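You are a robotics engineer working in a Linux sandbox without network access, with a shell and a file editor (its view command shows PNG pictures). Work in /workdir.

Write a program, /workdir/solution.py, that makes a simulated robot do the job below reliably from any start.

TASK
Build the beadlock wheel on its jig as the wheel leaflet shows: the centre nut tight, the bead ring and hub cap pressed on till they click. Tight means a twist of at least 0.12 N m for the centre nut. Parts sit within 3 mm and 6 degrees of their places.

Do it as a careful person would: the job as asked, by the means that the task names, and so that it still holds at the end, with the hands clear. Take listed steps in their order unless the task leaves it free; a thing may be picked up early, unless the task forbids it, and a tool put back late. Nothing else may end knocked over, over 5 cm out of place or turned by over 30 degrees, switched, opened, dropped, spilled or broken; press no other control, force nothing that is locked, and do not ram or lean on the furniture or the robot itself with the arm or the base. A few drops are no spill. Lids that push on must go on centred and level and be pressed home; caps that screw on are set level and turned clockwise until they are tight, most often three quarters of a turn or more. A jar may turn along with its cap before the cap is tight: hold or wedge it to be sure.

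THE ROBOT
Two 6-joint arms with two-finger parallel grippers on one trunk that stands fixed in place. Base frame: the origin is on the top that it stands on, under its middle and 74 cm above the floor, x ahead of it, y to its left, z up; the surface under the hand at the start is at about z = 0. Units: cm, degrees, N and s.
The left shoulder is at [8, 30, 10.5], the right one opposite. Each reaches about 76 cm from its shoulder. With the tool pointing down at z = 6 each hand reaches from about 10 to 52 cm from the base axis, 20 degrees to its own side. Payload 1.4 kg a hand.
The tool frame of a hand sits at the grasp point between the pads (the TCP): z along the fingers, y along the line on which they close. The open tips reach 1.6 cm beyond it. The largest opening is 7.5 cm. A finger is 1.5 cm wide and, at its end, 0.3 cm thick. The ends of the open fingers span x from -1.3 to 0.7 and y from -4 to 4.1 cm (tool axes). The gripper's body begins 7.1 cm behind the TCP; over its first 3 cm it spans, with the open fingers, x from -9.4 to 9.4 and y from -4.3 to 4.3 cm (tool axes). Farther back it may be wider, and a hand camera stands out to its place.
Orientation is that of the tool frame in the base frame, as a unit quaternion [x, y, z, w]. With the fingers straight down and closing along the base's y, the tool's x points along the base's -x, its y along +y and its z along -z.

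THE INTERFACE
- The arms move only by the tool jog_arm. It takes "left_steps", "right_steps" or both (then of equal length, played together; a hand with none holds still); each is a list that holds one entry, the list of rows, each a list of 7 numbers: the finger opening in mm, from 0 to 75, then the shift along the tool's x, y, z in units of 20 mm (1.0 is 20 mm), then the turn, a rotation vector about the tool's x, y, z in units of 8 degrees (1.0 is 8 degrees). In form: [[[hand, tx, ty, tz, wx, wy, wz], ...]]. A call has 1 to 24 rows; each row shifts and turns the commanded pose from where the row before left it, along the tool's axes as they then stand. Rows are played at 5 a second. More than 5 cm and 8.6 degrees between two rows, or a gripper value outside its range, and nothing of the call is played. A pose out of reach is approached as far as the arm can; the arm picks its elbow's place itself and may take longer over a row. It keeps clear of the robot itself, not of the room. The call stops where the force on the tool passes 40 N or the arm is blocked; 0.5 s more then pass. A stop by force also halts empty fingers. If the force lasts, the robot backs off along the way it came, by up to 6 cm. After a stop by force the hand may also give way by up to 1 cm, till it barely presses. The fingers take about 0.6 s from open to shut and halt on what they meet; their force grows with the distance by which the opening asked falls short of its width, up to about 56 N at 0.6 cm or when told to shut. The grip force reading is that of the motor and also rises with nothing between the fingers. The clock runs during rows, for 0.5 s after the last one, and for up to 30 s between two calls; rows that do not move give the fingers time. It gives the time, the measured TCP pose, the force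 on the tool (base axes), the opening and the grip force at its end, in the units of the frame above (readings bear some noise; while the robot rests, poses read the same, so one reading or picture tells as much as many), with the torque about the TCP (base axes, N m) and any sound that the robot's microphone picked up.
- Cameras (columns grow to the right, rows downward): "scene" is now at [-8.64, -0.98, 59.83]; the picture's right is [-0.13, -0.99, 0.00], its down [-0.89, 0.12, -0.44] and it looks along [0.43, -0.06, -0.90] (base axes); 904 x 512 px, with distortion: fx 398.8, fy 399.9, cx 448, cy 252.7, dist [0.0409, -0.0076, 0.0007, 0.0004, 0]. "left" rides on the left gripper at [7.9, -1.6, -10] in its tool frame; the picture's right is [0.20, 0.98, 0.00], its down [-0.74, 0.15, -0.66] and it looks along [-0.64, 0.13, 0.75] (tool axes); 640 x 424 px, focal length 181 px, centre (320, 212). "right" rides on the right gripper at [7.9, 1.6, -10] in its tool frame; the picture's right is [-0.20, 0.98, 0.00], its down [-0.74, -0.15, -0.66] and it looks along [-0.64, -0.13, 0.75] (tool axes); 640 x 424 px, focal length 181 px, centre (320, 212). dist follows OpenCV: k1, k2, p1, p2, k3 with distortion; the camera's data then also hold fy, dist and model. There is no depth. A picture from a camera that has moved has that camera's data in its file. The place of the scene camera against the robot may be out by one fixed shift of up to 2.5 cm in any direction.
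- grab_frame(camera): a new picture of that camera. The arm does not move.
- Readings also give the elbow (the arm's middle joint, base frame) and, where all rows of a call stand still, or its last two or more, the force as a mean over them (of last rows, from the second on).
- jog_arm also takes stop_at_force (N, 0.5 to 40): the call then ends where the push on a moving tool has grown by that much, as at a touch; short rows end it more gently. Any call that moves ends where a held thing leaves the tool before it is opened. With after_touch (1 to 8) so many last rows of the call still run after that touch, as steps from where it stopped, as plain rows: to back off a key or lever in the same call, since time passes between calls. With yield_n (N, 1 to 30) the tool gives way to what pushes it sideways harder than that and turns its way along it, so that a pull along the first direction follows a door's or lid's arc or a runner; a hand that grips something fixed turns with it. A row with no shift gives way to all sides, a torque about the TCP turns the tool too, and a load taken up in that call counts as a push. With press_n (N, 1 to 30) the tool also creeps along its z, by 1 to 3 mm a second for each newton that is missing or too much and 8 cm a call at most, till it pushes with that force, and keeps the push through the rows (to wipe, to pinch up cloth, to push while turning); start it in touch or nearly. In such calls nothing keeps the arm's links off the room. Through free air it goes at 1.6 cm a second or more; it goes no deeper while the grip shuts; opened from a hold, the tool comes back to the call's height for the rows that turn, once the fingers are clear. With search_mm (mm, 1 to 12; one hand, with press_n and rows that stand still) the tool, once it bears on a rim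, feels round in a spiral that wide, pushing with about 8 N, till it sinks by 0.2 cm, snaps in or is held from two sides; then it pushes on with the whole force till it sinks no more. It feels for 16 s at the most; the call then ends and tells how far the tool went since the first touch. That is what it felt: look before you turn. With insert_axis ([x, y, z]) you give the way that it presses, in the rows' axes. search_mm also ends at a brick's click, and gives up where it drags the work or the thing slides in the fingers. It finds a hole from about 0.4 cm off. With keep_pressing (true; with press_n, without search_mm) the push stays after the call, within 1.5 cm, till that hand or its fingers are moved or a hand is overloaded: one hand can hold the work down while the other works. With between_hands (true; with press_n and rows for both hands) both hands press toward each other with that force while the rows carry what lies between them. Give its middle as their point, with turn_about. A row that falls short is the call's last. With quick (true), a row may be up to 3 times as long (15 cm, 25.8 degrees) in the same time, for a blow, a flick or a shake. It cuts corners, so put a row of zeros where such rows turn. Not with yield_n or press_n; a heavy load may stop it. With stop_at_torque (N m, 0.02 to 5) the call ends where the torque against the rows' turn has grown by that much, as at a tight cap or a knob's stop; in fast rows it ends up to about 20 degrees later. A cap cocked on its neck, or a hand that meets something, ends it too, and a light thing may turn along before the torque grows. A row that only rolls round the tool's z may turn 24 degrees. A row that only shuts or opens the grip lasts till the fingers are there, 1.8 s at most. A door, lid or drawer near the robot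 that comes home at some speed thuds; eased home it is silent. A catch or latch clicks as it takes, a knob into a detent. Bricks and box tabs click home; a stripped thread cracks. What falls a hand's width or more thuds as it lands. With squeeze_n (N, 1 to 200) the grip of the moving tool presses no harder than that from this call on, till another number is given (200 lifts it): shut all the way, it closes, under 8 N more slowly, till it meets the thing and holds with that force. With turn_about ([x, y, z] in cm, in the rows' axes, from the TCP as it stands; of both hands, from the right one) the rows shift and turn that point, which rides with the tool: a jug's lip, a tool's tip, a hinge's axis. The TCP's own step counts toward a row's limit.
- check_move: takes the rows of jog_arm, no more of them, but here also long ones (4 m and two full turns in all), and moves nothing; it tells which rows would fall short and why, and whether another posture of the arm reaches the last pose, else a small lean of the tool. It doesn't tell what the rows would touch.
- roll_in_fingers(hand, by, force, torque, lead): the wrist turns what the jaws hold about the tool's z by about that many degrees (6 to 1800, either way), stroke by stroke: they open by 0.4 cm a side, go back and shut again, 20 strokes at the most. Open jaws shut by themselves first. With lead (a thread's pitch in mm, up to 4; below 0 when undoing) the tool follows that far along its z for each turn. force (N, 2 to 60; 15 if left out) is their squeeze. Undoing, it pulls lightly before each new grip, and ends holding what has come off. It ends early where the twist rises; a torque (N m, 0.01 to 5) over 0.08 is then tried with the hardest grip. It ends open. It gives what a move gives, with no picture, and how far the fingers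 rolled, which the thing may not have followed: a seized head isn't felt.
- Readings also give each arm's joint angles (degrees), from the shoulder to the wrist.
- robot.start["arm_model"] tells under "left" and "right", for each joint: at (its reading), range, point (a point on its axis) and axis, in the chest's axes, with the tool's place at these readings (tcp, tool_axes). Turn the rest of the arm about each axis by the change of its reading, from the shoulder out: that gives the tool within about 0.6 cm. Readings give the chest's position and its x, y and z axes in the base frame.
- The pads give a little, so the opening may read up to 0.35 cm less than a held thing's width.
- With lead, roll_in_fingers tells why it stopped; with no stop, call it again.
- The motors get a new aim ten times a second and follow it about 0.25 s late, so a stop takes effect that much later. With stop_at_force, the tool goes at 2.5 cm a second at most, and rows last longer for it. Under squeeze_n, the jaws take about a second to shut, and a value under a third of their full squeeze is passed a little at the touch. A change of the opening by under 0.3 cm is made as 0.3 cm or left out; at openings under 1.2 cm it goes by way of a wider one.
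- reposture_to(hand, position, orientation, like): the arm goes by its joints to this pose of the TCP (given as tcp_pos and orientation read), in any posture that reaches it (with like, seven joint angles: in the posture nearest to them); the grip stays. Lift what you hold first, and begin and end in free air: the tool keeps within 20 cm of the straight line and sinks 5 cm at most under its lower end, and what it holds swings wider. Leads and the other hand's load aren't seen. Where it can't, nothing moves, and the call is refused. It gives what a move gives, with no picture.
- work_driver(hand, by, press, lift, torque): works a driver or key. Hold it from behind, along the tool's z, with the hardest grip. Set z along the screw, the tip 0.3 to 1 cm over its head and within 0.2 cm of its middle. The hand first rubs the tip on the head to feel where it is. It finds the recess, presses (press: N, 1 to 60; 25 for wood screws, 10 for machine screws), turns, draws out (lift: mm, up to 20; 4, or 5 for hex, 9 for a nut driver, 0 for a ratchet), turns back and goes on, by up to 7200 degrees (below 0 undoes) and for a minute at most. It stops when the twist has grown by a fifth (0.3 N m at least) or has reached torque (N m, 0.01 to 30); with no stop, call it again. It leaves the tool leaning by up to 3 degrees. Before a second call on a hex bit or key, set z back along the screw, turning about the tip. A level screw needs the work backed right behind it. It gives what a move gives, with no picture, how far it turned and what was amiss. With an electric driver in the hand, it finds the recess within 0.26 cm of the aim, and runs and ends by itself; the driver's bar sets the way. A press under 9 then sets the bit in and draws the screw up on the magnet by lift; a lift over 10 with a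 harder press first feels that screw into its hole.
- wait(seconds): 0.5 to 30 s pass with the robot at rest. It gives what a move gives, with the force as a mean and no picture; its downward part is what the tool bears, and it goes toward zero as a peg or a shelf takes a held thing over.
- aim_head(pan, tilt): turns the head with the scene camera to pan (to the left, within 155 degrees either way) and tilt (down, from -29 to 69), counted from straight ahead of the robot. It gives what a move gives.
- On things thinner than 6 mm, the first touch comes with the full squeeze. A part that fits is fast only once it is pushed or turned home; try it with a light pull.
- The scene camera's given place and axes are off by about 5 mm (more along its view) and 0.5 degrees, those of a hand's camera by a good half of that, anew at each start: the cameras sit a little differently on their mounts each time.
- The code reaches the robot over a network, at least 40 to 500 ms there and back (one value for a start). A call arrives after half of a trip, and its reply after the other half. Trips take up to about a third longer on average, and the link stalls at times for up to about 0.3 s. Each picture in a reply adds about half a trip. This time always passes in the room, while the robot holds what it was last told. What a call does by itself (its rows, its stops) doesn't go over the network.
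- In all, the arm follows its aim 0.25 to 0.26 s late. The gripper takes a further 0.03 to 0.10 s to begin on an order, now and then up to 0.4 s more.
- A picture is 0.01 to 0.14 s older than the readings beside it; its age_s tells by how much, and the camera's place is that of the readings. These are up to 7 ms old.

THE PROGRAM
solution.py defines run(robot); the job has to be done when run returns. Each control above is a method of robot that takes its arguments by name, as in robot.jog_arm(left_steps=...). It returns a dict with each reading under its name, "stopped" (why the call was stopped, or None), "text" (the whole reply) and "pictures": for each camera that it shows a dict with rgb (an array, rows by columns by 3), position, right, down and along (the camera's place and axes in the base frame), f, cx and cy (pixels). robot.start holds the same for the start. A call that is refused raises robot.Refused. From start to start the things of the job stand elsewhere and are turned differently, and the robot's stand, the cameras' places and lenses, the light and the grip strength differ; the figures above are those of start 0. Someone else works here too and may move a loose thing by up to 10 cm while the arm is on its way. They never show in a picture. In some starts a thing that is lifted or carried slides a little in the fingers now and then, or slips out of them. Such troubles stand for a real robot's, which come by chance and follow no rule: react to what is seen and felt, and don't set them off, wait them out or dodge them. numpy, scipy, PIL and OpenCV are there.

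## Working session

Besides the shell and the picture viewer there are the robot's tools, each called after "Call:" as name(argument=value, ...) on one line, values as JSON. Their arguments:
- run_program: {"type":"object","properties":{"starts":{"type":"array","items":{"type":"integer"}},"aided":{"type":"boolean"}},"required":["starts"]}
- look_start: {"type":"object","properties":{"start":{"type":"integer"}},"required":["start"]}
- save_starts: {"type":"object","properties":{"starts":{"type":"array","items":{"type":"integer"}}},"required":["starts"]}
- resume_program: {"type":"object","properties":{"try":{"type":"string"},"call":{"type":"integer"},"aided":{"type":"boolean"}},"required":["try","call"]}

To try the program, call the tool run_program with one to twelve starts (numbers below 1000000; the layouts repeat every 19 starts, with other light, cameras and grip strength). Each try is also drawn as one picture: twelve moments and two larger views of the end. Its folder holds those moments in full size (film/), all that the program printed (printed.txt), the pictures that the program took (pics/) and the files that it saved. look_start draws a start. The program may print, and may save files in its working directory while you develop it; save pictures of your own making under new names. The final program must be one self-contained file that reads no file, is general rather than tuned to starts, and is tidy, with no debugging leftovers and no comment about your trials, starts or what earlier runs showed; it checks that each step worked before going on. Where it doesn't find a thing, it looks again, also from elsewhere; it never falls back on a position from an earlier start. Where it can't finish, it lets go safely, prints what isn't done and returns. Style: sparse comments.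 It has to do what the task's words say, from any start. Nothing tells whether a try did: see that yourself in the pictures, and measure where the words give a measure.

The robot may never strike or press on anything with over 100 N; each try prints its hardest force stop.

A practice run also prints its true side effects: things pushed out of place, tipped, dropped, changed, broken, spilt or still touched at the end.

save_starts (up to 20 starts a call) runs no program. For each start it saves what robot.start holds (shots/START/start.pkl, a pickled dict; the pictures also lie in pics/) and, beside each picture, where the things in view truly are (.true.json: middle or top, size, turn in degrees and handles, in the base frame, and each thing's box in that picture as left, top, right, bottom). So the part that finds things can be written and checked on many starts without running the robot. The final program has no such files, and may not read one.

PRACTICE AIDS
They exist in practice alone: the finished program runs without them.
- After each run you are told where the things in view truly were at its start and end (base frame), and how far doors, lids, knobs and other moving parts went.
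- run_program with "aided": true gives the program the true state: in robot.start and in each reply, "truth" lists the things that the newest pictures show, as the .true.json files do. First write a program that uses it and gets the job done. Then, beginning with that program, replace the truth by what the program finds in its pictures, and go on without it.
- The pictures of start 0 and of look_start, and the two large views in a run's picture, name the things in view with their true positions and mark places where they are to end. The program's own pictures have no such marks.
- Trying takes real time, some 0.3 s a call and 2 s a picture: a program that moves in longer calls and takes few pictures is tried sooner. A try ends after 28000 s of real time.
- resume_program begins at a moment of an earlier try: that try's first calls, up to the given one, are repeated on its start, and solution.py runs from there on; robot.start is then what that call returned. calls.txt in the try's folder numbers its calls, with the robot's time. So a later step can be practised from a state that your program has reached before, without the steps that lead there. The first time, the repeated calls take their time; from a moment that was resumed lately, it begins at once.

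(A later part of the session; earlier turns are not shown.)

View /workdir/v/a.png

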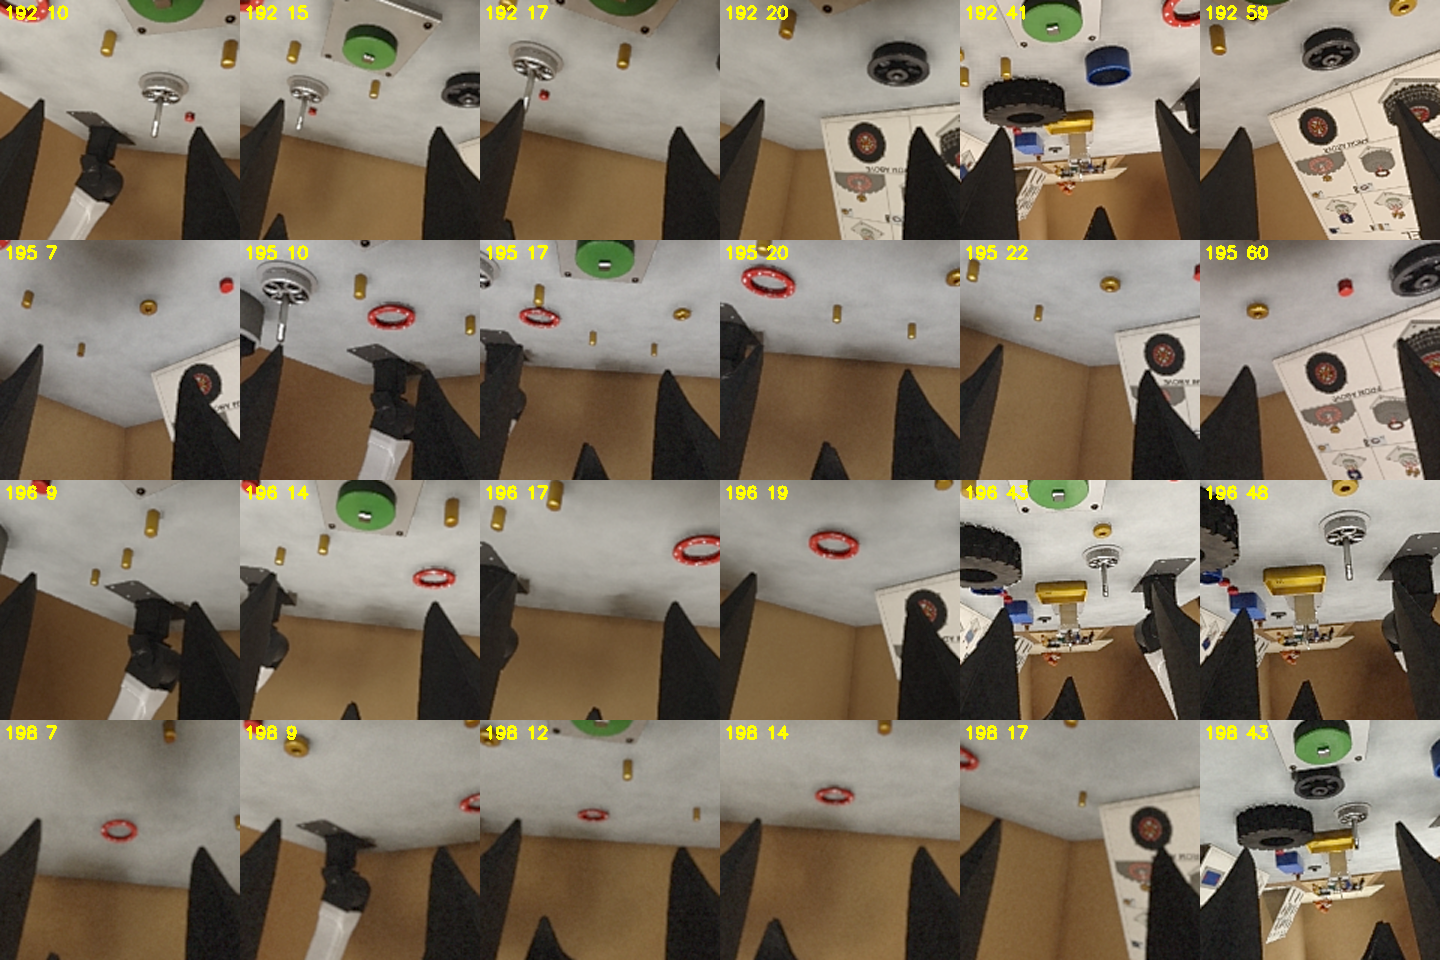

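```bash
cd /workdir && python3 - <<'P'
import glob,cv2,numpy as np,os
rows=[]
for s,n in ((192,217),(195,226),(196,306),(198,226)):
    F=[f for f in sorted(glob.glob(f'runs/06[45]_start{s}/pics/*.png')) if 'scene' not in f and int(os.path.basename(f)[:3])<n][-8:-2]
    row=[]
    for f in F:
        im=cv2.resize(cv2.imread(f)[110:270,240:400],(260,260),interpolation=cv2.INTER_CUBIC); im=(255*(im/255)**.7).astype('u1'); cv2.putText(im,f'{s} {os.path.basename(f)[:5]}',(4,18),0,.55,(0,255,255),2); row.append(im)
    rows.append(np.hstack(row))
cv2.imwrite('v/a.png',np.vstack(rows))
P
cmp solution.py /tmp/solution_064.py && echo same
```

```text
same
```

View /workdir/v/a.png

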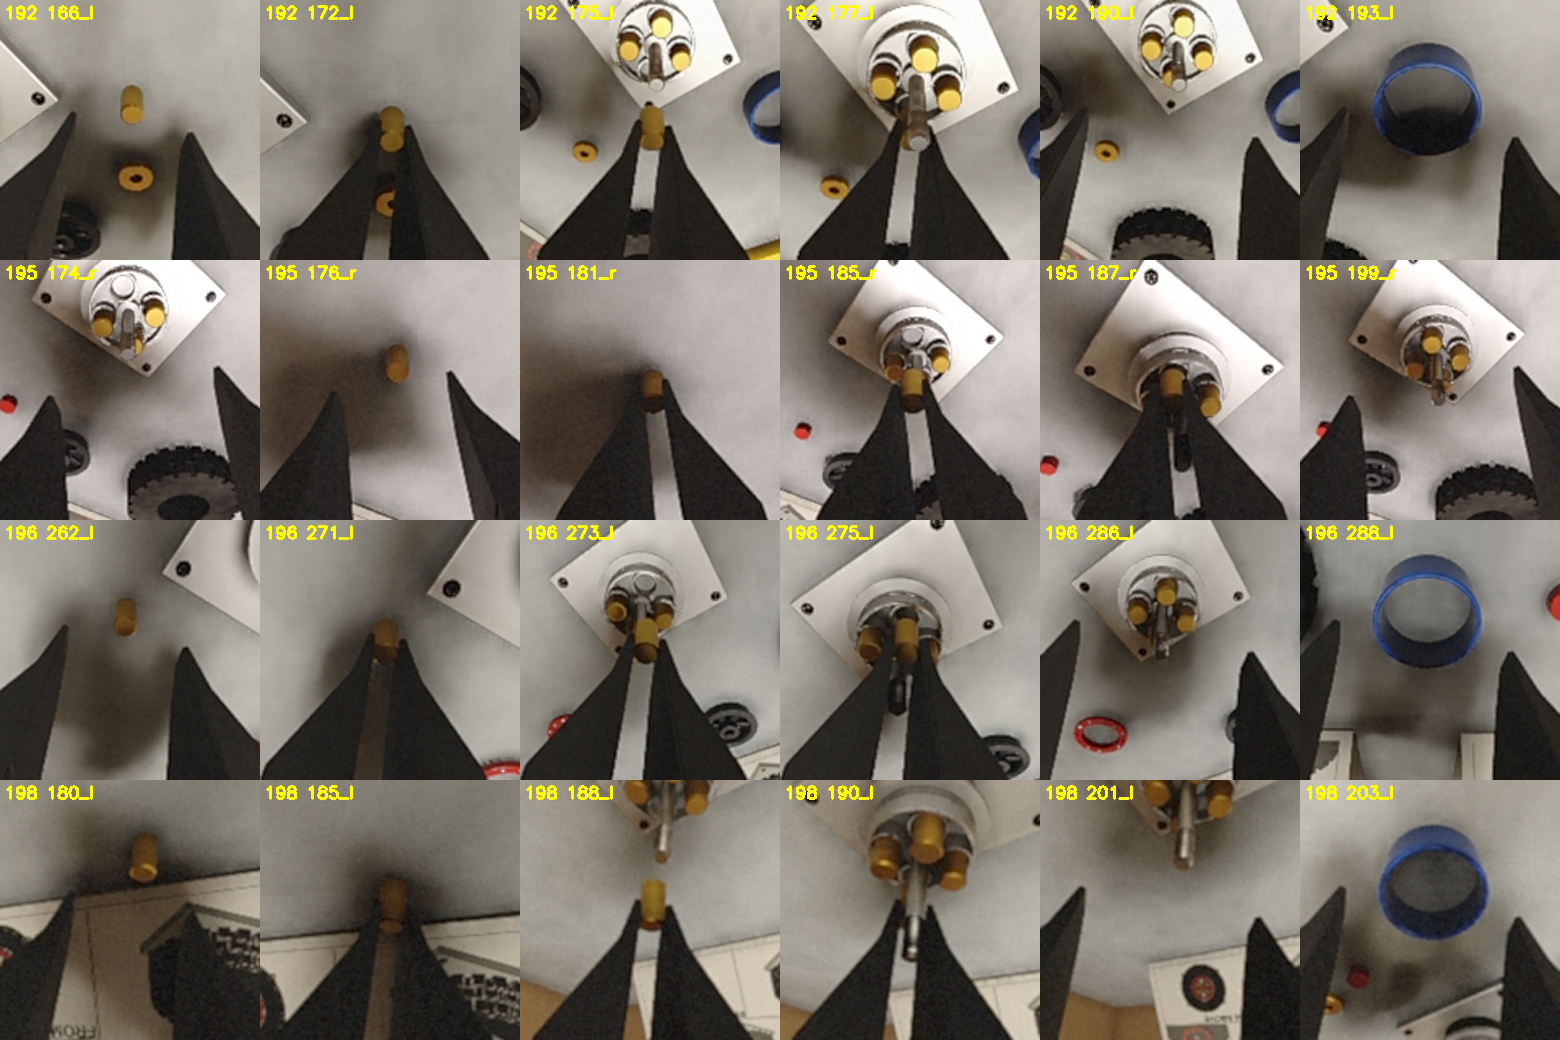

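```bash
cd /workdir && python3 - <<'P'
import glob,cv2,numpy as np,os
ims=[]
for s,n in ((196,306),(198,226)):
    for f in [f for f in sorted(glob.glob(f'runs/065_start{s}/pics/*.png')) if 'scene' not in f and int(os.path.basename(f)[:3])>n][:12]:
        im=cv2.resize(cv2.imread(f)[60:280,210:430],(290,290),interpolation=cv2.INTER_CUBIC); im=(255*(im/255)**.55).astype('u1'); cv2.putText(im,f'{s} {os.path.basename(f)[:5]}',(4,18),0,.55,(0,255,255),2); ims.append(im)
cv2.imwrite('v/a.png',np.vstack([np.hstack(ims[i:i+6]) for i in range(0,24,6)]))
P
```

```text
(no output)
```

View /workdir/v/a.png

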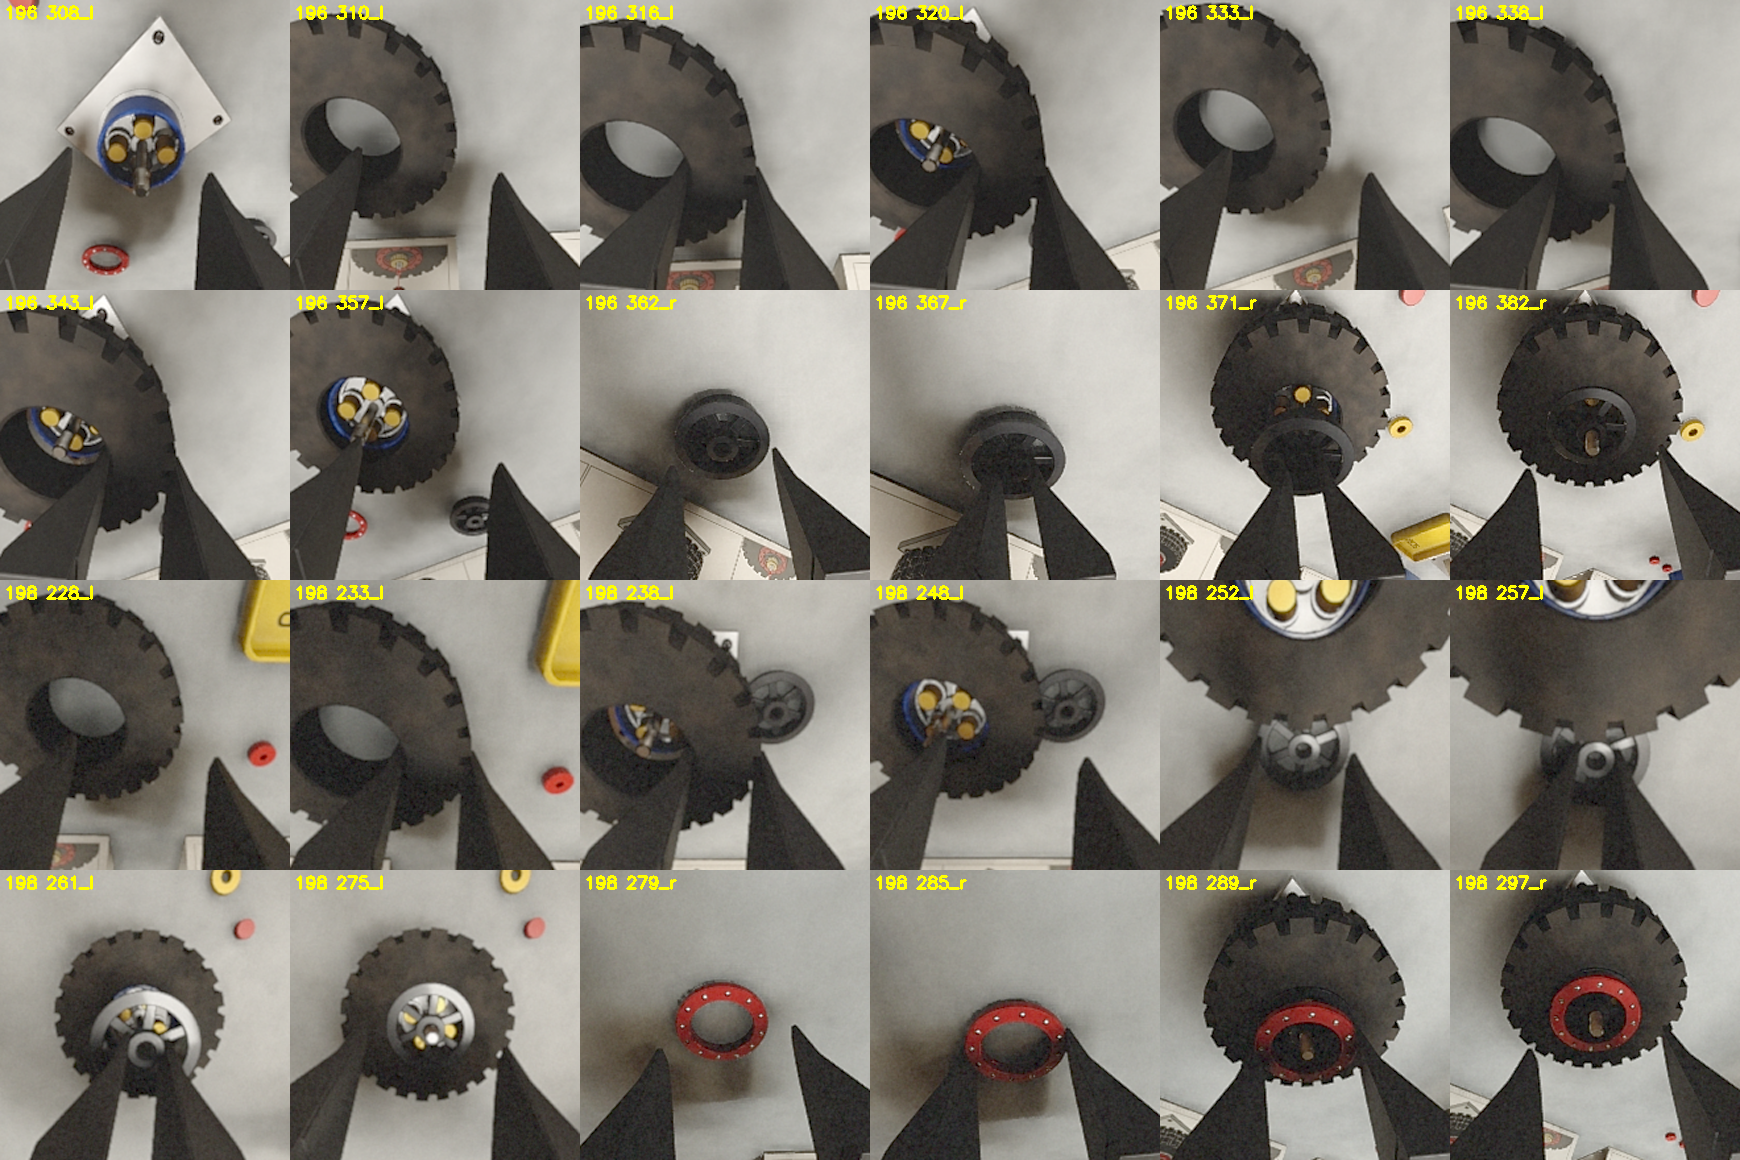

